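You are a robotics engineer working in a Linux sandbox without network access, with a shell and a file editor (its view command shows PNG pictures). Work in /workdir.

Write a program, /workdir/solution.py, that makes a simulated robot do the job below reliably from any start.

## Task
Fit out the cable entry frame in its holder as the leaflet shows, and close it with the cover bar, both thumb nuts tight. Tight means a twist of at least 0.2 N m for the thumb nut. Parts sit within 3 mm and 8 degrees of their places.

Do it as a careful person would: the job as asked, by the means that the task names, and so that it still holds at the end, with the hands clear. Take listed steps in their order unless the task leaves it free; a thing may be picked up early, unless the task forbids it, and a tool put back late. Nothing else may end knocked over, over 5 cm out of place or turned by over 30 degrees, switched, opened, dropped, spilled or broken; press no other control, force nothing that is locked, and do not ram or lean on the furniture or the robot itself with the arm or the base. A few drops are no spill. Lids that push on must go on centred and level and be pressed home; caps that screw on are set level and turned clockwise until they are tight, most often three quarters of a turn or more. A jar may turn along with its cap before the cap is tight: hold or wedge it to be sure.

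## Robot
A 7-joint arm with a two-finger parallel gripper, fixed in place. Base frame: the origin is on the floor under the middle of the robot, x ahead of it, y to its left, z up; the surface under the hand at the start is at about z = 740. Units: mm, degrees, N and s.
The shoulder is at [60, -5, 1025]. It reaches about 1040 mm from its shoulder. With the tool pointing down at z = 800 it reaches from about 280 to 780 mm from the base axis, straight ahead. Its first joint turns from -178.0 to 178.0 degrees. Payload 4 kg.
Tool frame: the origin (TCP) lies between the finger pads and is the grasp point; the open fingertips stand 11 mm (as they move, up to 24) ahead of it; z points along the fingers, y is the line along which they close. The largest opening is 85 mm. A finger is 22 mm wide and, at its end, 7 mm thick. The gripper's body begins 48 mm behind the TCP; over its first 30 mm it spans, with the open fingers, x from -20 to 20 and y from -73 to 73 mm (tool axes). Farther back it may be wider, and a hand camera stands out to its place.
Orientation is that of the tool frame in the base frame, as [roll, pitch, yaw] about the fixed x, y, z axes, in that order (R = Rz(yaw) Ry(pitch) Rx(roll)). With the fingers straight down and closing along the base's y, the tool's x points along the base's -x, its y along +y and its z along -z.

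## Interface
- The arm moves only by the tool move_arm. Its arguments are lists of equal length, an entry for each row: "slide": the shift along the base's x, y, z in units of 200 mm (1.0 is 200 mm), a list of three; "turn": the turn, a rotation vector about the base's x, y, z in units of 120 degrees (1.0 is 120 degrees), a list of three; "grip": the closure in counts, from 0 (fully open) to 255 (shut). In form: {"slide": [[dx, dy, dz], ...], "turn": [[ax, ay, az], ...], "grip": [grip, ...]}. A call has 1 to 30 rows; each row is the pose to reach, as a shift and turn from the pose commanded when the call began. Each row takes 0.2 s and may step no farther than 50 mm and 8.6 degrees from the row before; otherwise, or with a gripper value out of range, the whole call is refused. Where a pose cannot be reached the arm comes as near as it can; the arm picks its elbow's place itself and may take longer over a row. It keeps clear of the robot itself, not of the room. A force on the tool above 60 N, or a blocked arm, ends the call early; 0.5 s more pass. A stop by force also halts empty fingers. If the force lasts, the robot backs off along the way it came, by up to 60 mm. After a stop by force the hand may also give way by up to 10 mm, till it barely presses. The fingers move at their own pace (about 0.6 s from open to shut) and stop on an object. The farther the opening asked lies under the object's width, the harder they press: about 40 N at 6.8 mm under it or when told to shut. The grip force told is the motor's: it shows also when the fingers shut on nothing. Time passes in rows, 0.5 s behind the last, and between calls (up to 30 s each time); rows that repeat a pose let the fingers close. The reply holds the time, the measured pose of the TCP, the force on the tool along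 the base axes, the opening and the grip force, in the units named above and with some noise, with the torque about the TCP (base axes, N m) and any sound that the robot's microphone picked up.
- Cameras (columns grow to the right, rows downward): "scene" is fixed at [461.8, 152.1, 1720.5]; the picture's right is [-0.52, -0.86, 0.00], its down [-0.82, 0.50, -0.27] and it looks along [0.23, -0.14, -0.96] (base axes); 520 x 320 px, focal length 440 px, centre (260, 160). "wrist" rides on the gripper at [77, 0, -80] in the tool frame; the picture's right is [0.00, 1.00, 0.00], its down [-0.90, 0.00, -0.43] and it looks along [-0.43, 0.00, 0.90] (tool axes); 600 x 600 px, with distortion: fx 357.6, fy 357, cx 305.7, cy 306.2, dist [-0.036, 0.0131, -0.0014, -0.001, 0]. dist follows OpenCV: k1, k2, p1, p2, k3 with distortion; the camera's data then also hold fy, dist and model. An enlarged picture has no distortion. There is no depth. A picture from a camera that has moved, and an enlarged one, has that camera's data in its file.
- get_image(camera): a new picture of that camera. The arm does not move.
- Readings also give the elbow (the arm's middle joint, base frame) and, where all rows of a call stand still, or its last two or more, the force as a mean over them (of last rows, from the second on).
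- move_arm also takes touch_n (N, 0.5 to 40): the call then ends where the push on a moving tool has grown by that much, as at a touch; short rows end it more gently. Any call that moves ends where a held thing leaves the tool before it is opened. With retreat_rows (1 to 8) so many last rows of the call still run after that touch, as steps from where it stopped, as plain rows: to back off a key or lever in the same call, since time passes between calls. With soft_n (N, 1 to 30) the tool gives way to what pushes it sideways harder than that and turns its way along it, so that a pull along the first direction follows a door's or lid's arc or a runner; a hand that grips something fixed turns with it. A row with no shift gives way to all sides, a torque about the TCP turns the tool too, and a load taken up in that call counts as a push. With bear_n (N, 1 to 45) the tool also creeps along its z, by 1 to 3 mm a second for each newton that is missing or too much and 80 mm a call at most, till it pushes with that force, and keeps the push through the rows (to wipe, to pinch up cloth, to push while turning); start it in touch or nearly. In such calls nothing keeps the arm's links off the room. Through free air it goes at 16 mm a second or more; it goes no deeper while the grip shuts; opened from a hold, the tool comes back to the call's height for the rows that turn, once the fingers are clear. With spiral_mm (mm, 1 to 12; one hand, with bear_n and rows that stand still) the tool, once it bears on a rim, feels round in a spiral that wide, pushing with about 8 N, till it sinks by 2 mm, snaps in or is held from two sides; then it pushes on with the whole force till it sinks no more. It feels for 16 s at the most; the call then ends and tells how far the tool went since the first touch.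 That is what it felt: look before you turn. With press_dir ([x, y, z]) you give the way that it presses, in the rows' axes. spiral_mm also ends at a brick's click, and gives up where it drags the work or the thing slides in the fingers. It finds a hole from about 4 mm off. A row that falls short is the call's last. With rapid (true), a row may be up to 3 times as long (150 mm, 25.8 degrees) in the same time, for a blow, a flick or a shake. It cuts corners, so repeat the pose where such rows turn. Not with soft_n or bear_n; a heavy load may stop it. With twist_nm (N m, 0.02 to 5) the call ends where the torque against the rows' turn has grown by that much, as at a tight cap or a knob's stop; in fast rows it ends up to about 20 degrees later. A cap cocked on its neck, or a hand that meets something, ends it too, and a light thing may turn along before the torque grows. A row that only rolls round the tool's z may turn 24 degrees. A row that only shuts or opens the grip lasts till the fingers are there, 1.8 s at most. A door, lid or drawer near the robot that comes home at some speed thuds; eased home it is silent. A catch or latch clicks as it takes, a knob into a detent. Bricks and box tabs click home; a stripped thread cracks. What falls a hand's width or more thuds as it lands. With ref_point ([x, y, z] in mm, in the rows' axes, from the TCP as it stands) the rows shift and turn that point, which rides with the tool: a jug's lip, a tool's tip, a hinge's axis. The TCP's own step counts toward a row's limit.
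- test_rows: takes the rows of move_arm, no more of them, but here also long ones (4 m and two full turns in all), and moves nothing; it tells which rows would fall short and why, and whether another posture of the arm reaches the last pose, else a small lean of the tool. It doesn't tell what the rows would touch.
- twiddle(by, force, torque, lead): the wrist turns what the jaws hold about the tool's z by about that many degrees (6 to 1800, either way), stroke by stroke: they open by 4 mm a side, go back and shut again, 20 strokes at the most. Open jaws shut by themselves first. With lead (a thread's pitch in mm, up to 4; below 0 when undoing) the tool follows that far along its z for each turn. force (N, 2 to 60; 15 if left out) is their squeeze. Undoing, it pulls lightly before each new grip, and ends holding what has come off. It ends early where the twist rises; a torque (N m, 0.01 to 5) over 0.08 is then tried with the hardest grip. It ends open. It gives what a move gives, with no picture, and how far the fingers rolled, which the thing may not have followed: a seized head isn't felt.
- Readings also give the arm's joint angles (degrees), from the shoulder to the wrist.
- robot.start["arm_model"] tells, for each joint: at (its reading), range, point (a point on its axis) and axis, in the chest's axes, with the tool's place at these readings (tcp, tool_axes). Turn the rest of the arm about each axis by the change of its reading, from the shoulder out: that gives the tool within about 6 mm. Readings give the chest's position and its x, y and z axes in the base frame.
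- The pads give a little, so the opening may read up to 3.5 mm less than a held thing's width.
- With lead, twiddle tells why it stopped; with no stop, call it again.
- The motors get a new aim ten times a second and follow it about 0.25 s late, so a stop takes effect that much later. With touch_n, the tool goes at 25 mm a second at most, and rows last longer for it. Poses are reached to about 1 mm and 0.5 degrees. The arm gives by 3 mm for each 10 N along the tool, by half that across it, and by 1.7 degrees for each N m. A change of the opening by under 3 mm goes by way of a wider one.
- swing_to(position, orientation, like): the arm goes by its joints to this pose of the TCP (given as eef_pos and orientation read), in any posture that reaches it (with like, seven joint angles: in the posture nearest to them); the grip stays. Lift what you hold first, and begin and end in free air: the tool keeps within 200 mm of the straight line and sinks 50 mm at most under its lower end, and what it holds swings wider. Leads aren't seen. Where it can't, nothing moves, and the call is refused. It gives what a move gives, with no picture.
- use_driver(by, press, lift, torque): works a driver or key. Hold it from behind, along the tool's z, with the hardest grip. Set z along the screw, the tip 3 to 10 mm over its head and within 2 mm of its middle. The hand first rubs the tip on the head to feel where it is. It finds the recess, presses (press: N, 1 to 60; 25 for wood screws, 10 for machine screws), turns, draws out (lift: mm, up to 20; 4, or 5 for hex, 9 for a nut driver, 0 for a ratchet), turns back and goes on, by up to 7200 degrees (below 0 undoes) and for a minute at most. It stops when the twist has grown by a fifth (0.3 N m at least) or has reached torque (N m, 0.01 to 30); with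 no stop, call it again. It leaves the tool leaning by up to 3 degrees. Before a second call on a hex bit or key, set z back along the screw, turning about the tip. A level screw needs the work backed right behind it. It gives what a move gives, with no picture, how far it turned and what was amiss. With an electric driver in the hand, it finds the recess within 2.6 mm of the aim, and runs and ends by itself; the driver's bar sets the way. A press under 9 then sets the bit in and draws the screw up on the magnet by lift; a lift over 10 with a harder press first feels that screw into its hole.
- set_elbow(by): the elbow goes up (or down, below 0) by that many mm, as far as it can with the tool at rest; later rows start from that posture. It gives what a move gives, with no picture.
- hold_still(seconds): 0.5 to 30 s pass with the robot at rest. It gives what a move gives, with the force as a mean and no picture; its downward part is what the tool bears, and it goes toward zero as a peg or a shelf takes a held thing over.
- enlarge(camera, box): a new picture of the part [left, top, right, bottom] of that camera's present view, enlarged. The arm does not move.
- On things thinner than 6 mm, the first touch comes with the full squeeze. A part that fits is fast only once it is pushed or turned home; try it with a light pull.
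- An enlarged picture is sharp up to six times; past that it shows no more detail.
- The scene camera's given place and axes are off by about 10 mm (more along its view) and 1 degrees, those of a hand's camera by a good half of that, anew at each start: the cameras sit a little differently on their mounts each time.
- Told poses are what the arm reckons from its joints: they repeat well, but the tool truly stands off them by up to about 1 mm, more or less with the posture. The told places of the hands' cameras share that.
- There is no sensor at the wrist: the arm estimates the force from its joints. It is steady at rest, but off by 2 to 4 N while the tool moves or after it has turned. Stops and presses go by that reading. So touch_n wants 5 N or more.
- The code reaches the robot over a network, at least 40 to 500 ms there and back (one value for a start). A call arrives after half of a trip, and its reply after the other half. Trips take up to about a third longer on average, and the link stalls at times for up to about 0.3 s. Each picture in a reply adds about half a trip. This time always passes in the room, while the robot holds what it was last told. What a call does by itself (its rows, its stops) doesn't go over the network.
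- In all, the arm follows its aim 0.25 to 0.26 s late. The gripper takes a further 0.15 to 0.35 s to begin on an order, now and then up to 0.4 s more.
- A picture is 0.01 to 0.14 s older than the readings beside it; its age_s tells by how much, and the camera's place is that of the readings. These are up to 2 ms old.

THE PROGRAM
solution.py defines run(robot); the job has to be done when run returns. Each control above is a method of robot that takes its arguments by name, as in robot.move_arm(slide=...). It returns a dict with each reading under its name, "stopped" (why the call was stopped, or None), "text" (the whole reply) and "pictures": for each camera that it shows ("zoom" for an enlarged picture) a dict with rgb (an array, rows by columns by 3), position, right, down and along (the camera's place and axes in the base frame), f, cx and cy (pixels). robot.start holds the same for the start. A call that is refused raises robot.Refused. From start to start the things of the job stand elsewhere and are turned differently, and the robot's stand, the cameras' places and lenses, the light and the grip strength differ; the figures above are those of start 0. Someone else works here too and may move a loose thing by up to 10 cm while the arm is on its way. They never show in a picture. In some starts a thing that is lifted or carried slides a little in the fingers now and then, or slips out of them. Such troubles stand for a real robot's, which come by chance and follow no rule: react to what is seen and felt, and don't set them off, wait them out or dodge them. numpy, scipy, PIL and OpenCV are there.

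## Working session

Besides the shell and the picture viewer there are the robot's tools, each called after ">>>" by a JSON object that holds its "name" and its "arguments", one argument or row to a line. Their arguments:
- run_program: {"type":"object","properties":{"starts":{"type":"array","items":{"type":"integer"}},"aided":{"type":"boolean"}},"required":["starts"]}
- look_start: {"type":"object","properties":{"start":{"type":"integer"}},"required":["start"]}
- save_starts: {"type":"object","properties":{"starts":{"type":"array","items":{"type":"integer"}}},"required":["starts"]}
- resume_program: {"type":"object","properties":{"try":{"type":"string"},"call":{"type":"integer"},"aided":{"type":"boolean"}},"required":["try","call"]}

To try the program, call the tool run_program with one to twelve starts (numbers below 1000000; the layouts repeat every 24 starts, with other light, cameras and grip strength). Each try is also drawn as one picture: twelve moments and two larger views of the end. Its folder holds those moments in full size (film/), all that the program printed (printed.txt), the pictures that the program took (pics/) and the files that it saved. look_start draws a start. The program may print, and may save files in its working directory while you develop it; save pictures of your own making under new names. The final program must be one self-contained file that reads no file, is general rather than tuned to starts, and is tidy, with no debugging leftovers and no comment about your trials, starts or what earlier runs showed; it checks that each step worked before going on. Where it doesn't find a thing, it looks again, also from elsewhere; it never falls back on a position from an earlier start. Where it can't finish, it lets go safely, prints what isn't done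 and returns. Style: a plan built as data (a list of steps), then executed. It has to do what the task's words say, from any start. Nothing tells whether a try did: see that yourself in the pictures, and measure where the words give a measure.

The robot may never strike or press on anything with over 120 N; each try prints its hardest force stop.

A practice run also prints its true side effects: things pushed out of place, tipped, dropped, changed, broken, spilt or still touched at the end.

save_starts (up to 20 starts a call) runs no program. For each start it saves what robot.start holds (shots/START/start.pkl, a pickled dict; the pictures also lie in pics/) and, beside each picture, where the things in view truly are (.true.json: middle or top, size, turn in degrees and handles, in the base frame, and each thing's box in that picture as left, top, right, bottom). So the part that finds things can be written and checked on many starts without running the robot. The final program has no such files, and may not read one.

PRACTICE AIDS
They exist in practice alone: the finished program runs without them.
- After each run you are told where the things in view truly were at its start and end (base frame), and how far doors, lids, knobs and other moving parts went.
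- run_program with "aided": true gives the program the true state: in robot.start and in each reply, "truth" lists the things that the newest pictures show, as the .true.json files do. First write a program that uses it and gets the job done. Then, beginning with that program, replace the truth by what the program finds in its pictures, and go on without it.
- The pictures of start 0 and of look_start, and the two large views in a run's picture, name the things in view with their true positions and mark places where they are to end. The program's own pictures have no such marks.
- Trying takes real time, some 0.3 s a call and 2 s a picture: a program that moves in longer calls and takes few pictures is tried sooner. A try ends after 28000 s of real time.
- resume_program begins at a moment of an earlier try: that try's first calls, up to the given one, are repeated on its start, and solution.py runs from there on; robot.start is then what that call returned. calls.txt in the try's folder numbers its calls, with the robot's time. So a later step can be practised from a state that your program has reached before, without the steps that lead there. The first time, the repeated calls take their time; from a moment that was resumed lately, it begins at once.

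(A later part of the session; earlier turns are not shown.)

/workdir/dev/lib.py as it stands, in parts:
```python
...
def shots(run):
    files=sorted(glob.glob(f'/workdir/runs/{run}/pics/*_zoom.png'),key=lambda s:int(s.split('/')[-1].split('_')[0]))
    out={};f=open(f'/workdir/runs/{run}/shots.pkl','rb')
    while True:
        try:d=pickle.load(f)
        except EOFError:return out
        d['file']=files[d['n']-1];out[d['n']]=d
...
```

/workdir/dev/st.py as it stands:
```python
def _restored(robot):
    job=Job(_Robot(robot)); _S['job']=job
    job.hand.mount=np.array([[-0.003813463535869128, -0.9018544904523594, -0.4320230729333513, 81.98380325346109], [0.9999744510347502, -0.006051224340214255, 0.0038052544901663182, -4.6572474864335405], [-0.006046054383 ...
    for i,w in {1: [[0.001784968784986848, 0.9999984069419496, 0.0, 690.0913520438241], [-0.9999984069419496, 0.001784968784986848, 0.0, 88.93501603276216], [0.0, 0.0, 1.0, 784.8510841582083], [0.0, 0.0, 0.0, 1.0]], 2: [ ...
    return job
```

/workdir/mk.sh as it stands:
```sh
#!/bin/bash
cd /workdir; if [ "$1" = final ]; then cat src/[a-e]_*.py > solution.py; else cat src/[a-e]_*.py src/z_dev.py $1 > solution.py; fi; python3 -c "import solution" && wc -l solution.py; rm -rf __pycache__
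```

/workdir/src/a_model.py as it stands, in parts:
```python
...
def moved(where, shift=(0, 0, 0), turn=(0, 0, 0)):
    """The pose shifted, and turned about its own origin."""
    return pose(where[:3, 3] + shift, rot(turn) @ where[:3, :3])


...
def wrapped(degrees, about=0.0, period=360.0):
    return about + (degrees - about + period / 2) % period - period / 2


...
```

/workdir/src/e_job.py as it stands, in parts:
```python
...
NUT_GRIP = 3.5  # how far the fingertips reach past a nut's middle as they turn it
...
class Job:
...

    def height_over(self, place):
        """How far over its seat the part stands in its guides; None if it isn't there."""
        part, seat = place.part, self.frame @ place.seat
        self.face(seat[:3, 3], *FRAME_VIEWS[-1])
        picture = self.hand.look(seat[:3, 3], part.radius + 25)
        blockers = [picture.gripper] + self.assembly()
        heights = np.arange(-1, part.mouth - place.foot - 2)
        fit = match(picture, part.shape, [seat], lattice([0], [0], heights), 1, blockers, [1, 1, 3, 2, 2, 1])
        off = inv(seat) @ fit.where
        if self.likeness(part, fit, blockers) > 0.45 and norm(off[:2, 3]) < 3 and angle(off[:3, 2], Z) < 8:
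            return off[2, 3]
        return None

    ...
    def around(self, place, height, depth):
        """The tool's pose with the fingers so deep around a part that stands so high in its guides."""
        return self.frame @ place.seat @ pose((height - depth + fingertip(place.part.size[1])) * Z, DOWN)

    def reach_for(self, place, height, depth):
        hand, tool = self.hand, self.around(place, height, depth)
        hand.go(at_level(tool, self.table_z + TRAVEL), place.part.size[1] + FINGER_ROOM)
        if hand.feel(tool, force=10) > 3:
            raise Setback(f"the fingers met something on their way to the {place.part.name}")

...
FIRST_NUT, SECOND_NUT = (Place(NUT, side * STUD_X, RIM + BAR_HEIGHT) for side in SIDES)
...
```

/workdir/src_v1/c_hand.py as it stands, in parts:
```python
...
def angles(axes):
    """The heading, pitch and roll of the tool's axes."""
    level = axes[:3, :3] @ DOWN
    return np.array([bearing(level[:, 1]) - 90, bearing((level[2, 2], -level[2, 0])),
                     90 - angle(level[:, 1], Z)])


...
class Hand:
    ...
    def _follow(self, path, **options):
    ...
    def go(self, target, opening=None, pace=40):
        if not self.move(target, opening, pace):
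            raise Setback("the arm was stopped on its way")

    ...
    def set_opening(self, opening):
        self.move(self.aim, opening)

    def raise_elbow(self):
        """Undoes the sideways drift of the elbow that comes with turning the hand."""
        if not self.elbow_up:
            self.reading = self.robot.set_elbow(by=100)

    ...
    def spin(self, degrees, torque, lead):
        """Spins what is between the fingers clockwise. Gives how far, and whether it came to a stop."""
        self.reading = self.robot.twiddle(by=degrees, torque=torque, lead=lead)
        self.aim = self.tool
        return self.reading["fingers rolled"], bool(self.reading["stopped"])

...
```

>>> {"name": "resume_program", "arguments": {
  "try": "019_start15",
  "call": 233,
  "aided": true
}}

```text
start 15: the program ran to its end; ended at 970 s after 223 calls; force stops 0; side effects: none; picture: runs/020_start15/film.png
truly, at the start (base frame, mm): large grey grommet middle [594.0, 209.0, 761.0], turned -85.0 degrees; large blue grommet middle [646.0, -140.0, 761.0], turned -84.0 degrees; small green grommet middle [552.0, 322.0, 750.0], turned -105.0 degrees; small red grommet middle [556.0, -198.0, 750.0], turned -68.0 degrees; cover bar middle [751.0, 218.0, 761.0], turned -62.0 degrees; thumb nut middle [717.0, -174.0, 755.0], turned -53.0 degrees; thumb nut middle [751.0, -219.0, 755.0], turned -53.0 degrees; entry frame middle [690.0, 50.0, 790.0], turned -90.0 degrees; nut board middle [734.0, -197.0, 748.0], turned -53.0 degrees
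truly, at the end (base frame, mm): large grey grommet middle [690.0, 89.0, 785.0], turned -90.0 degrees; large blue grommet middle [691.0, 19.0, 785.0], turned -90.0 degrees; cover bar middle [691.0, 50.0, 811.0], turned -90.0 degrees; thumb nut middle [690.0, 116.0, 824.0], turned -63.0 degrees; thumb nut middle [751.0, -219.0, 755.0], turned -53.0 degrees; entry frame middle [690.0, 50.0, 790.0], turned -90.0 degrees; bar rest middle [751.0, 218.0, 748.0], turned -62.0 degrees; leaflet middle [1007.0, 27.0, 873.0], turned -103.0 degrees; nut board middle [734.0, -197.0, 748.0], turned -53.0 degrees
free 7 0.2 97(10>-5) 97(5>0) 12S(-22>31) 9S(-12>25) 94S(14>0) [(830.0, 9.0)]
free 20 0.2 99(7>7) 100(9>-10) 9S(-25>33) 33S(13>17) 26S(-9>30) [(829.0, 100.0)]
free 7 0.25 84S(11>6) 98(0>4) 12S(-21>17) 12S(17>14) 98(5>-6) [(828.0, 156.0)]
free 20 0.25 17S(-14>18) 51S(9>14) 99(14>-2) 99(5>-16) 100(-5>18) [(827.0, 147.0)]
(880.0, False) None [(825.0, -8.0)]
seated 7 0.2 98(13>-17) [(824.0, -60.0)] 15S(-23>10) 15S(15>-12) 5S(-16>-13) 17S(6>0) [(824.0, -59.0)]
seated 7 0.25 7S(-8>-3) [(824.0, -55.0)] 12S(16>-8) 43S(-10>-3) 18S(0>-9) 21S(5>10) [(824.0, -60.0)]
seated 20 0.2 19S(-3>0) [(824.0, -60.0)] 17S(-2>7) 21S(5>-2) 19S(-2>3) 16S(8>6) [(824.0, -60.0)]
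seated 20 0.25 18S(-4>2) [(824.0, -60.0)] 99(12>0) 17S(-22>5) 50S(21>-3) 21S(-7>-6) [(824.0, -61.0)]
seated 3.5 0.2 3S(-6>-16) [(824.0, -61.0)] 5S(-6>-4) 4S(-1>6) 3S(-3>-3) 18S(5>-2) [(824.0, -61.0)]
seated 3.5 0.25 79S(10>-3) [(824.0, -62.0)] 19S(-4>-4) 20S(5>-7) 49S(-8>2) 3S(-3>-1) [(824.0, -63.0)]
```

```bash
cd /workdir && python3 - <<'E'
exec(open('/workdir/dev/lib.py').read())
S=shots('019_start15');d=S[max(S)];print(d['truth']['thumb nut'][0])
E
cat > dev/x2.py <<'E'

def run(robot):
    job=_restored(robot); h=job.hand; pl=FIRST_NUT
    def yaw(): return [t['yaw'] for t in robot.get_image(camera='scene')['truth'] if t['name']=='thumb nut' and t['centre'][2]>800] or [t['yaw'] for t in robot.get_image(camera='wrist')['truth'] if t['name']=='thumb nut' and t['centre'][2]>800]
    job.reach_for(pl,6,NUT_GRIP); y0=yaw()[0]; ht=6
    for a in (900,900,250):
        h.raise_elbow(); r,_=h.spin(a,.25,1); ht-=r/360; h.go(job.around(pl,ht,NUT_GRIP)); print(r,yaw())
    left=(yaw()[0]-y0)%360; print('y0',y0,'left',left)
    h.go(moved(h.aim,turn=30*Z)); h.set_opening(0); left=(yaw()[0]-y0)%360
    h._follow([moved(h.aim,turn=-k*Z) for k in np.linspace(0,left-12,20)[1:]])
    for i in range(22):
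        h._follow([moved(h.aim,turn=-4*Z)]); a=h.reading['torque'][2]; w=h.opening
        b=h.robot.hold_still(seconds=.5)['torque'][2]
        y1=yaw()[0]; h.grip=140; h._follow([h.aim]); c=h.reading['torque'][2]; y=yaw()[0]
        h.grip=255; h._follow([h.aim]*2); d=h.reading['torque'][2]
        print('tool %.0f past %.0f %.0f held %.2f later %.2f reshut %.2f (bias %.2f) w %.1f'%(angles(h.tool)[0],wrapped(y0-y1),wrapped(y0-y),a-c,b-c,d-c,c,w))
E
cat dev/st.py dev/x2.py > dev/x.py; ./mk.sh dev/x.py
```

```text
{'name': 'thumb nut', 'centre': [690.0, 116.0, 824.0], 'size': [26.0, 26.0, 15.0], 'yaw': -66.0, 'tilt': 0, 'foot_top_z': [817.0, 832.0]}
1406 solution.py
```

>>> {"name": "resume_program", "arguments": {
  "try": "019_start15",
  "call": 233,
  "aided": true
}}

```text
start 15: the program ran to its end; ended at 790 s after 152 calls; force stops 0; side effects: entry nut is still touched; picture: runs/021_start15/film.png
truly, at the start (base frame, mm): large grey grommet middle [594.0, 209.0, 761.0], turned -85.0 degrees; large blue grommet middle [646.0, -140.0, 761.0], turned -84.0 degrees; small green grommet middle [552.0, 322.0, 750.0], turned -105.0 degrees; small red grommet middle [556.0, -198.0, 750.0], turned -68.0 degrees; cover bar middle [751.0, 218.0, 761.0], turned -62.0 degrees; thumb nut middle [717.0, -174.0, 755.0], turned -53.0 degrees; thumb nut middle [751.0, -219.0, 755.0], turned -53.0 degrees; entry frame middle [690.0, 50.0, 790.0], turned -90.0 degrees; nut board middle [734.0, -197.0, 748.0], turned -53.0 degrees
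truly, at the end (base frame, mm): large grey grommet middle [690.0, 89.0, 785.0], turned -90.0 degrees; large blue grommet middle [690.0, 19.0, 785.0], turned -90.0 degrees; small green grommet middle [690.0, 54.0, 774.0], turned -90.0 degrees; small red grommet middle [689.0, 54.0, 795.0], turned -90.0 degrees; cover bar middle [690.0, 50.0, 811.0], turned -90.0 degrees; thumb nut middle [690.0, 116.0, 824.0], turned -63.0 degrees; thumb nut middle [751.0, -219.0, 755.0], turned -53.0 degrees; entry frame middle [690.0, 50.0, 790.0], turned -90.0 degrees; bar rest middle [751.0, 218.0, 748.0], turned -62.0 degrees; leaflet middle [1007.0, 27.0, 873.0], turned -103.0 degrees; nut board middle [734.0, -197.0, 748.0], turned -53.0 degrees
900.0 [138.0]
900.0 [-43.0]
250.0 [67.0]
y0 -40.0 left 107.0
tool -159 past -8 -8 held 0.06 later 0.04 reshut 0.05 (bias 0.14) w 25.7
tool -163 past -4 -4 held 0.04 later 0.04 reshut 0.01 (bias 0.13) w 25.7
tool -167 past -1 -1 held 0.05 later 0.00 reshut -0.04 (bias 0.13) w 25.7
tool -170 past 0 0 held 0.16 later 0.15 reshut 0.00 (bias 0.10) w 25.7
tool -175 past 2 2 held 0.07 later 0.04 reshut 0.01 (bias 0.28) w 25.1
tool -179 past 5 5 held 0.10 later 0.06 reshut -0.03 (bias 0.16) w 25.1
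tool -183 past 8 8 held 0.10 later 0.03 reshut 0.01 (bias 0.21) w 25.1
tool -187 past 11 11 held 0.10 later 0.05 reshut 0.02 (bias 0.11) w 25.1
tool -191 past 14 14 held 0.20 later 0.10 reshut -0.03 (bias 0.10) w 25.1
tool -195 past 17 17 held 0.19 later 0.08 reshut -0.03 (bias 0.18) w 25.1
tool -199 past 20 20 held 0.27 later 0.13 reshut 0.03 (bias 0.12) w 25.7
tool -203 past 20 20 held 0.31 later 0.22 reshut -0.01 (bias 0.08) w 25.7
tool -207 past 21 21 held 0.18 later 0.06 reshut 0.03 (bias 0.00) w 25.9
tool -211 past 21 21 held 0.12 later 0.15 reshut 0.01 (bias 0.03) w 25.9
tool -215 past 21 21 held 0.06 later 0.05 reshut -0.02 (bias 0.11) w 25.9
tool -219 past 21 21 held 0.06 later 0.06 reshut -0.03 (bias 0.02) w 25.7
tool -223 past 21 21 held 0.04 later 0.04 reshut 0.01 (bias -0.07) w 25.1
tool -227 past 21 21 held 0.24 later 0.15 reshut 0.00 (bias -0.02) w 25.1
tool -231 past 22 22 held 0.25 later 0.18 reshut 0.00 (bias 0.03) w 25.7
tool -235 past 22 22 held 0.16 later 0.14 reshut -0.02 (bias 0.17) w 25.7
tool -239 past 23 23 held 0.16 later 0.09 reshut 0.00 (bias 0.19) w 25.9
tool -243 past 23 23 held 0.19 later 0.13 reshut 0.03 (bias 0.17) w 25.9
```

```bash
cd /workdir && grep -h 'MEASURE_FRAME\|frame sup\|pads sup' runs/019_start14/log.txt; grep -h 'height_over [a-z]' runs/019_start1[3-5]/log.txt | cut -c1-150 | sed 's/height_over//;s/FIT//'
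```

```text
FIT f001 pads sup 1.00 [ 587.1   49.1 1123.7] 0.5
FIT f002 pads sup 1.00 [ 587.    49.1 1123.7] 0.5
FIT f003 frame sup 0.90 [691.1  50.5 739.6] -90.0
FIT f004 frame sup 0.87 [690.4  50.2 739.9] -89.9
FIT f005 frame sup 0.87 [689.9  50.3 739.3] -90.0
FIT f006 frame sup 0.90 [689.7  50.6 739.5] -90.0
FIT f007 frame sup 0.87 [689.2  50.  739.3] -90.0
MEASURE_FRAME [689.8  49.8 739.6] -89.91 mount [ 74.5   0.7 -78.6] white [206.  206.3 203.9]
 f016 p18  grey sup 0.99 lik 0.99 [689.1  88.5 786.1] yaw -89.7 tilt 0.2 [([690.0, 88.0, 785.0], -90.0, 0)]
 f022 p26  green sup 0.91 lik 0.91 [690.1  53.3 774.9] yaw -90.0 tilt 0.3 [([690.0, 54.0, 774.0], -90.0, 0)]
 f028 p34  red sup 0.92 lik 0.92 [689.7  53.4 795.8] yaw -90.2 tilt 0.2 [([690.0, 54.0, 795.0], -90.0, 0)]
 f034 p42  blue sup 0.93 lik 0.93 [689.8  19.  785.7] yaw -90.0 tilt 0.1 [([690.0, 19.0, 785.0], -90.0, 0)]
 f042 p53  black sup 0.94 lik 0.94 [691.2  49.  811.1] yaw -90.4 tilt 0.8 [([691.0, 50.0, 811.0], -90.0, 0)]
 f046 p58  brass sup 0.42 lik 0.00 [690.1 115.  822.6] yaw -90.1 tilt 1.0 [([731.0, -144.0, 755.0], -69.0, 0), ([802.0, 55.0, 747.0], -1
 f050 p63  brass sup 0.43 lik 0.00 [690.4 115.3 823.3] yaw -90.1 tilt 1.8 [([731.0, -144.0, 755.0], -69.0, 0), ([560.0, 51.0, 753.0], 6.
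 f057 p72  brass sup 1.00 lik 1.00 [690.  115.4 830.9] yaw -90.1 tilt 0.3 [([690.0, 116.0, 830.0], -70.0, 0), ([560.0, 51.0, 753.0], 6.0
 f058 p73  brass sup 0.99 lik 0.99 [689.9 115.4 830.9] yaw -90.1 tilt 0.3 [([690.0, 116.0, 830.0], -70.0, 0), ([560.0, 51.0, 753.0], 6.0
 f059 p74  brass sup 1.00 lik 1.00 [690.4 115.1 824.8] yaw -90.1 tilt 0.3 [([690.0, 116.0, 824.0], -99.0, 0), ([560.0, 51.0, 753.0], 6.0
 f069 p87  brass sup 1.00 lik 1.00 [689.9 -16.5 830.9] yaw -90.1 tilt 0.3 [([690.0, 116.0, 824.0], -99.0, 0), ([690.0, -16.0, 830.0], -8
 f070 p88  brass sup 1.00 lik 1.00 [689.9 -16.5 830.9] yaw -90.1 tilt 0.3 [([690.0, 116.0, 824.0], -99.0, 0), ([690.0, -16.0, 830.0], -8
 f071 p89  brass sup 1.00 lik 1.00 [689.6 -17.1 825. ] yaw -90.1 tilt 0.4 [([690.0, 115.0, 824.0], -99.0, 0), ([690.0, -17.0, 824.0], -1
 f011 p11  grey sup 0.41 lik 0.27 [690.   89.1 783.9] yaw -89.4 tilt 1.4 [([505.0, 120.0, 750.0], -174.0, 90)]
 f015 p16  grey sup 0.42 lik 0.23 [688.5  89.7 788.5] yaw -89.4 tilt 2.3 [([531.0, 1.0, 761.0], 1.0, 0)]
 f021 p24  grey sup 0.93 lik 0.93 [689.9  89.6 785.3] yaw -89.7 tilt 0.3 [([690.0, 89.0, 785.0], 90.0, 0)]
 f027 p32  green sup 0.99 lik 0.99 [690.3  54.6 774.3] yaw -89.3 tilt 0.1 [([691.0, 54.0, 774.0], -90.0, 0)]
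 f031 p37  red sup 0.45 lik 0.00 [687.9  53.9 800.5] yaw -90.7 tilt 5.5 [([652.0, -110.0, 750.0], 109.0, 90)]
 f035 p42  red sup 0.41 lik 0.00 [688.1  54.  799.7] yaw -89.5 tilt 4.1 [([612.0, -229.0, 750.0], -142.0, 0)]
 f041 p50  red sup 0.94 lik 0.94 [690.1  54.8 795.1] yaw -89.5 tilt 0.1 [([690.0, 54.0, 795.0], -90.0, 0)]
 f053 p69  blue sup 0.63 lik 0.63 [686.9  20.8 788.5] yaw -91.2 tilt 1.7 [([689.0, 18.0, 785.0], -90.0, 0)]
 f054 p70  blue sup 0.62 lik 0.62 [687.   20.7 788.4] yaw -91.2 tilt 1.9 [([689.0, 18.0, 785.0], -90.0, 0)]
 f060 p78  blue sup 0.28 lik 0.02 [690.   18.5 810.4] yaw -90.0 tilt 1.0 [([682.0, 19.0, 770.0], -90.0, 61)]
 f061 p79  blue sup 0.32 lik 0.02 [689.6  18.5 810.5] yaw -89.7 tilt 1.1 [([682.0, 19.0, 770.0], -90.0, 61)]
 f065 p84  blue sup 0.34 lik 0.34 [690.1  18.1 788.8] yaw -90.6 tilt 2.2 [([682.0, 19.0, 770.0], -90.0, 61)]
 f072 p92  blue sup 0.32 lik 0.32 [690.   18.5 788.7] yaw -90.6 tilt 2.3 [([682.0, 19.0, 770.0], -90.0, 61)]
 f079 p100  blue sup 0.29 lik 0.29 [689.8  18.7 790. ] yaw -89.7 tilt 2.8 [([682.0, 19.0, 770.0], -90.0, 61)]
 f086 p108  blue sup 0.31 lik 0.31 [689.6  18.5 789.3] yaw -90.7 tilt 2.2 [([682.0, 19.0, 770.0], -90.0, 61)]
 f016 p18  grey sup 0.84 lik 0.84 [690.3  89.4 785.7] yaw -89.7 tilt 0.1 [([690.0, 89.0, 785.0], -90.0, 0)]
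 f020 p23  green sup 0.27 lik 0.00 [690.7  53.9 799.4] yaw -90.2 tilt 5.2 [([563.0, -4.0, 750.0], -70.0, 90)]
 f024 p28  green sup 0.25 lik 0.00 [690.6  54.  799.4] yaw -90.3 tilt 5.0 [([530.0, 90.0, 750.0], -78.0, 0)]
 f030 p36  green sup 0.98 lik 0.98 [690.5  54.9 774.9] yaw -89.2 tilt 0.2 [([690.0, 55.0, 774.0], -89.0, 0)]
 f036 p44  red sup 0.98 lik 0.98 [689.9  54.6 795.6] yaw -89.6 tilt 0.2 [([690.0, 55.0, 795.0], -90.0, 0)]
 f042 p52  blue sup 0.98 lik 0.98 [690.   19.4 785.8] yaw -89.4 tilt 0.1 [([690.0, 19.0, 785.0], -90.0, 0)]
 f048 p60  black sup 0.94 lik 0.94 [691.5  49.7 811.3] yaw -90.0 tilt 0.7 [([691.0, 50.0, 811.0], -90.0, 0)]
 f057 p72  brass sup 0.99 lik 0.99 [690.5 116.5 830.8] yaw -89.9 tilt 0.4 [([690.0, 116.0, 830.0], -40.0, 0), ([751.0, -219.0, 755.0], -
 f058 p73  brass sup 0.99 lik 0.99 [690.8 116.5 830.6] yaw -89.9 tilt 0.4 [([690.0, 116.0, 830.0], -40.0, 0), ([751.0, -219.0, 755.0], -
 f059 p74  brass sup 0.99 lik 0.99 [690.4 115.7 824.8] yaw -89.9 tilt 0.4 [([690.0, 116.0, 824.0], -67.0, 0), ([751.0, -219.0, 755.0], -
 f074 p94  brass sup 1.00 lik 1.00 [690.1 -15.7 831. ] yaw -89.9 tilt 0.4 [([690.0, 116.0, 824.0], -67.0, 0), ([690.0, -16.0, 830.0], -4
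 f075 p95  brass sup 1.00 lik 1.00 [690.1 -15.8 830.9] yaw -89.9 tilt 0.4 [([690.0, 116.0, 824.0], -67.0, 0), ([690.0, -16.0, 830.0], -4
 f076 p96  brass sup 1.00 lik 1.00 [689.7 -16.5 824.7] yaw -89.9 tilt 0.4 [([690.0, 116.0, 824.0], -67.0, 0), ([690.0, -16.0, 824.0], -7
 f077 p97  brass sup 1.00 lik 1.00 [689.7 -16.4 824.8] yaw -89.9 tilt 0.4 [([690.0, 116.0, 824.0], -67.0, 0), ([690.0, -16.0, 824.0], -7
 f078 p98  brass sup 1.00 lik 1.00 [690.  -16.4 825. ] yaw -89.9 tilt 0.4 [([690.0, 116.0, 824.0], -66.0, 0), ([690.0, -16.0, 824.0], -7
```

```bash
cd /workdir && awk '/STEP put on the first/{p=1} /STEP tighten the first/{p=0} p' runs/019_start16/log.txt | grep -v 'move  t' | cut -c1-200; echo; awk '/STEP put on the first/{p=1} /STEP tighten the second/{p=0} p' runs/019_start13/log.txt | grep -v '  #' | cut -c1-200; grep -h 'wide' runs/019_start1[356]/log.txt | cut -c1-200
```

```text
STEP put on the first thumb nut cpu 52
FIT f049 p62 inspect brass sup 1.00 lik 1.00 [ 705.5 -169.8  756.4] yaw -4.8 tilt 0.2 [([733.0, -120.0, 755.0], -119.0, 0), ([706.0, -169.0, 755.0], -119.0, 0)]
FIT f050 p63 inspect brass sup 1.00 lik 1.00 [ 706.1 -169.1  755. ] yaw -180.0 tilt 0.0 [([733.0, -120.0, 755.0], -119.0, 0), ([706.0, -169.0, 755.0], -119.0, 0)]
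  #205 move 10 t 432.4 [706.0, -169.1, 772.8] [-90.  -0.   0.] F [-1.2 -0.8 -0.8] Tz -0.13 w 36.4 j3/7 -7 101
DROP [706.1, -169.4, 866.9]
SETBACK the thumb nut is not in the fingers
FIT f051 p65 inspect brass sup 1.00 lik 1.00 [ 657.6 -166.7  744.3] yaw -3.7 tilt 0.3 [([733.0, -120.0, 755.0], -119.0, 0), ([658.0, -164.0, 747.0], -110.0, 0)]
FIT f052 p66 inspect brass sup 0.98 lik 0.98 [ 658.4 -164.7  746.8] yaw -180.0 tilt 0.2 [([733.0, -120.0, 755.0], -119.0, 0), ([658.0, -164.0, 747.0], -110.0, 0)]
  #219 move 10 t 463.1 [659.8, -164.6, 770.2] [-89.6  -0.3   0.6] F [1.  0.1 5.9] Tz 0.01 w 36.8 j3/7 -7 100
SETBACK the fingers met something on their way to the thumb nut
FIT f053 p68 inspect brass sup 0.99 lik 0.99 [ 657.8 -165.5  746.9] yaw -176.5 tilt 0.3 [([733.0, -120.0, 755.0], -119.0, 0), ([658.0, -164.0, 747.0], -110.0, 0)]
FIT f054 p69 inspect brass sup 0.99 lik 0.99 [ 658.3 -164.5  746.9] yaw -0.0 tilt 0.1 [([733.0, -120.0, 755.0], -119.0, 0), ([658.0, -164.0, 747.0], -110.0, 0)]
  #229 move 10 t 488.2 [660.4, -164.5, 770.0] [-90.1  -0.2   0.5] F [ 0.7 -0.9  7.3] Tz 0.08 w 36.8 j3/7 -7 100
SETBACK the fingers met something on their way to the thumb nut
FIT f055 p71 inspect brass sup 0.99 lik 0.99 [ 657.8 -165.5  747.3] yaw -2.6 tilt 0.3 [([733.0, -120.0, 755.0], -119.0, 0), ([658.0, -164.0, 747.0], -110.0, 0)]
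FIT f056 p72 inspect brass sup 0.98 lik 0.98 [ 658.3 -164.3  747.4] yaw -176.9 tilt 0.2 [([733.0, -120.0, 755.0], -119.0, 0), ([658.0, -164.0, 747.0], -110.0, 0)]
  #239 move 10 t 512.3 [660.2, -164.5, 770.3] [-86.9  -0.2   0.5] F [-2.4  2.6  8.1] Tz 0.02 w 36.8 j3/7 -7 103
FIT f057 p73 held brass sup 0.95 lik 0.95 [ 658.5 -164.7  863.5] held [-0.2  0.2 24.4] [ 0.  -0.6  0. ] [([733.0, -120.0, 755.0], -119.0, 0), ([658.0, -164.0, 864.0], -108.0, 1)]
FIT f058 p74 held brass sup 0.95 lik 0.95 [689.1 116.  864. ] held [-0.2  0.2 24.4] [ 0.  -0.7  0. ] [([733.0, -120.0, 755.0], -119.0, 0), ([689.0, 117.0, 865.0], -111.0, 2)]
  #246 move 10 t 524.9 [688.9, 115.6, 868.1] [-90.    0.9   0. ] F [0.8 0.8 0.8] Tz -0.05 w 25.6 j3/7 -7 76
FIT f059 p75 held brass sup 0.95 lik 0.95 [689.1 115.8 843.7] held [-0.1  0.2 24.4] [ 0.  -0.7  0. ] [([733.0, -120.0, 755.0], -119.0, 0), ([689.0, 117.0, 844.0], -111.0, 2)]
FRAME_FROM_HERE [0.41, 0.19, 0.01] -0.21
  #249 move 10 t 526.9 [689.4, 115.1, 868.0] [-90.    0.9   0. ] F [-0.6  0.6 -1.3] Tz 0.02 w 25.6 j3/7 -7 77
LINE_UP brass (0, 0)
  #250 move 8 t 529.4 [690.7, 115.2, 854.4] [-90.5   0.5   0.2] F [-2.4 -0.7  0.6] Tz -0.11 w 25.6 j3/7 -7 76 stopped in row 9: the force on the tool changed by as much as was asked; th
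FIT f060 p77 held brass sup 0.95 lik 0.95 [690.9 115.2 830. ] held [-0.2  0.1 24.4] [ 0.  -1.1  0. ] [([733.0, -120.0, 755.0], -119.0, 0), ([691.0, 116.0, 831.0], -111.0, 1)]
FIT f061 p78 height_over brass sup 0.99 lik 0.99 [689.9 116.2 830.5] yaw -90.1 tilt 0.4 [([733.0, -120.0, 755.0], -119.0, 0), ([690.0, 116.0, 830.0], -111.0, 0)]
HEIGHT_OVER brass 6.4

STEP put on the first thumb nut cpu 40
FIT f043 p55 inspect brass sup 0.99 lik 0.99 [ 750.9 -199.1  754.8] yaw -1.7 tilt 0.4 [([731.0, -144.0, 755.0], -69.0, 0), ([751.0, -197.0, 755.0], -69.0, 0)]
FIT f044 p56 inspect brass sup 1.00 lik 1.00 [ 751.  -197.2  755.4] yaw -0.3 tilt 0.2 [([731.0, -144.0, 755.0], -69.0, 0), ([751.0, -197.0, 755.0], -69.0, 0)]
FIT f045 p57 held brass sup 0.96 lik 0.96 [ 735.9 -192.9  872.3] held [-0.2 -0.1 18.3] [-0.  -0.3  0. ] [([731.0, -144.0, 755.0], -69.0, 0), ([736.0, -192.0, 872.0], -72.0, 1)]
DROP [695.3, 77.0, 889.8]
SETBACK the thumb nut is not in the fingers
FIT f046 p58 height_over brass sup 0.42 lik 0.00 [690.1 115.  822.6] yaw -90.1 tilt 1.0 [([731.0, -144.0, 755.0], -69.0, 0), ([802.0, 55.0, 747.0], -136.0, 180)]
HEIGHT_OVER brass None
FIT f047 p60 inspect brass sup 0.97 lik 0.97 [802.3  53.7 747.3] yaw -6.5 tilt 179.5 [([731.0, -144.0, 755.0], -69.0, 0), ([802.0, 55.0, 747.0], -136.0, 180)]
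FIT f048 p61 inspect brass sup 1.00 lik 1.00 [801.6  54.3 747.8] yaw -0.0 tilt 179.6 [([731.0, -144.0, 755.0], -69.0, 0), ([802.0, 55.0, 747.0], -136.0, 180)]
FIT f049 p62 held brass sup 0.97 lik 0.97 [801.8  54.4 869.7] held [ 2.1  0.  22.4] [   0.4 -147.9   -0. ] [([731.0, -144.0, 755.0], -69.0, 0), ([802.0, 55.0, 869.0], -136.0, 180)]
SETBACK the thumb nut needs another grasp
FIT f050 p63 height_over brass sup 0.43 lik 0.00 [690.4 115.3 823.3] yaw -90.1 tilt 1.8 [([731.0, -144.0, 755.0], -69.0, 0), ([560.0, 51.0, 753.0], 6.0, 90)]
HEIGHT_OVER brass None
FIT f051 p65 inspect brass sup 1.00 lik 1.00 [ 732.1 -148.9  749. ] yaw -3.9 tilt 0.2 [([731.0, -144.0, 755.0], -69.0, 0), ([560.0, 51.0, 753.0], 6.0, 90)]
FIT f052 p66 inspect brass sup 1.00 lik 1.00 [ 731.  -144.8  755.5] yaw -0.0 tilt 0.1 [([731.0, -144.0, 755.0], -69.0, 0), ([560.0, 51.0, 753.0], 6.0, 90)]
FIT f053 p67 held brass sup 0.94 lik 0.94 [ 731.4 -145.1  871.9] held [-0.4 -0.1 18.4] [ 0.  -0.6  0. ] [([732.0, -144.0, 872.0], -69.0, 0), ([560.0, 51.0, 753.0], 6.0, 90)]
FIT f054 p68 held brass sup 0.94 lik 0.94 [690.6 115.2 871.6] held [-0.3 -0.  18.3] [ 0.  -0.6  0. ] [([691.0, 116.0, 872.0], -69.0, 0), ([560.0, 51.0, 753.0], 6.0, 90)]
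FIT f055 p69 held brass sup 0.94 lik 0.94 [690.4 115.  844.4] held [-0.4 -0.1 18.4] [ 0.  -0.6  0. ] [([691.0, 116.0, 845.0], -69.0, 0), ([560.0, 51.0, 753.0], 6.0, 90)]
FRAME_FROM_HERE [-0.23, -0.28, 0.03] -0.02
LINE_UP brass (0, 0)
FIT f056 p71 held brass sup 0.94 lik 0.94 [690.4 115.3 830.7] held [-0.2 -0.  18.1] [ 0.  -0.8  0. ] [([691.0, 116.0, 830.0], -70.0, 0), ([560.0, 51.0, 753.0], 6.0, 90)]
FIT f057 p72 height_over brass sup 1.00 lik 1.00 [690.  115.4 830.9] yaw -90.1 tilt 0.3 [([690.0, 116.0, 830.0], -70.0, 0), ([560.0, 51.0, 753.0], 6.0, 90)]
HEIGHT_OVER brass 6.8
STEP tighten the first thumb nut cpu 60
FIT f058 p73 height_over brass sup 0.99 lik 0.99 [689.9 115.4 830.9] yaw -90.1 tilt 0.3 [([690.0, 116.0, 830.0], -70.0, 0), ([560.0, 51.0, 753.0], 6.0, 90)]
HEIGHT_OVER brass 6.8
WRING 0.24 grip 28
WRING 0.25 grip 28
FIT f059 p74 height_over brass sup 1.00 lik 1.00 [690.4 115.1 824.8] yaw -90.1 tilt 0.3 [([690.0, 116.0, 824.0], -99.0, 0), ([560.0, 51.0, 753.0], 6.0, 90)]
HEIGHT_OVER brass 0.7
STEP put on the second thumb nut cpu 61
FIT f060 p76 inspect brass sup 0.99 lik 0.99 [560.6  49.8 755.6] yaw -174.0 tilt 89.1 [([690.0, 116.0, 824.0], -99.0, 0), ([560.0, 51.0, 753.0], 6.0, 90)]
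FIT f061 p77 inspect brass sup 1.00 lik 1.00 [560.4  50.5 753.1] yaw -173.9 tilt 90.9 [([690.0, 116.0, 824.0], -99.0, 0), ([560.0, 51.0, 753.0], 6.0, 90)]
FIT f062 p78 held brass sup 0.97 lik 0.97 [560.1  50.5 874. ] held [ 0.5 -0.  19.2] [  0.1 -58.1   0. ] [([690.0, 116.0, 824.0], -99.0, 0), ([560.0, 51.0, 873.0], 6.0, 90)]
SETBACK the thumb nut needs another grasp
DROP [556.6, 84.5, 889.7]
SETBACK the arm was stopped on its way
FIT f063 p80 inspect brass sup 0.93 lik 0.93 [550.3  66.5 746.9] yaw -3.9 tilt 0.3 [([690.0, 116.0, 824.0], -99.0, 0), ([551.0, 67.0, 747.0], -79.0, 0)]
FIT f064 p81 inspect brass sup 1.00 lik 1.00 [550.6  66.6 747.5] yaw -178.1 tilt 0.1 [([690.0, 116.0, 824.0], -99.0, 0), ([551.0, 67.0, 747.0], -79.0, 0)]
FIT f065 p82 held brass sup 0.94 lik 0.94 [551.   66.9 871.1] held [ 0.  -0.1 18.7] [0.  0.2 0. ] [([690.0, 116.0, 824.0], -99.0, 0), ([551.0, 68.0, 871.0], -79.0, 0)]
FIT f066 p83 held brass sup 0.94 lik 0.94 [690.1 -17.2 870.8] held [ 0.  -0.1 18.6] [0.  0.2 0. ] [([690.0, 116.0, 824.0], -99.0, 0), ([690.0, -16.0, 871.0], -81.0, 0)]
FIT f067 p84 held brass sup 0.94 lik 0.94 [689.8 -17.  845.1] held [ 0.  -0.1 18.6] [0.  0.2 0. ] [([690.0, 116.0, 824.0], -99.0, 0), ([690.0, -16.0, 845.0], -81.0, 0)]
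FRAME_FROM_HERE [-0.54, -0.16, -0.06] -0.03
LINE_UP brass (0, 0)
FIT f068 p86 held brass sup 0.96 lik 0.96 [690.2 -17.1 830.6] held [ 0.  -0.  18.6] [0.  0.1 0. ] [([690.0, 116.0, 824.0], -99.0, 0), ([690.0, -16.0, 830.0], -81.0, 0)]
FIT f069 p87 height_over brass sup 1.00 lik 1.00 [689.9 -16.5 830.9] yaw -90.1 tilt 0.3 [([690.0, 116.0, 824.0], -99.0, 0), ([690.0, -16.0, 830.0], -80.0, 0)]
HEIGHT_OVER brass 6.8
FIT f026 p31 inspect-wide12(level 0.55) red sup 0.68 lik 0.55 [591.5 -58.  750.8] yaw -56.4 tilt 89.9 [([591.0, -58.0, 750.0], 82.0, 90)]
```

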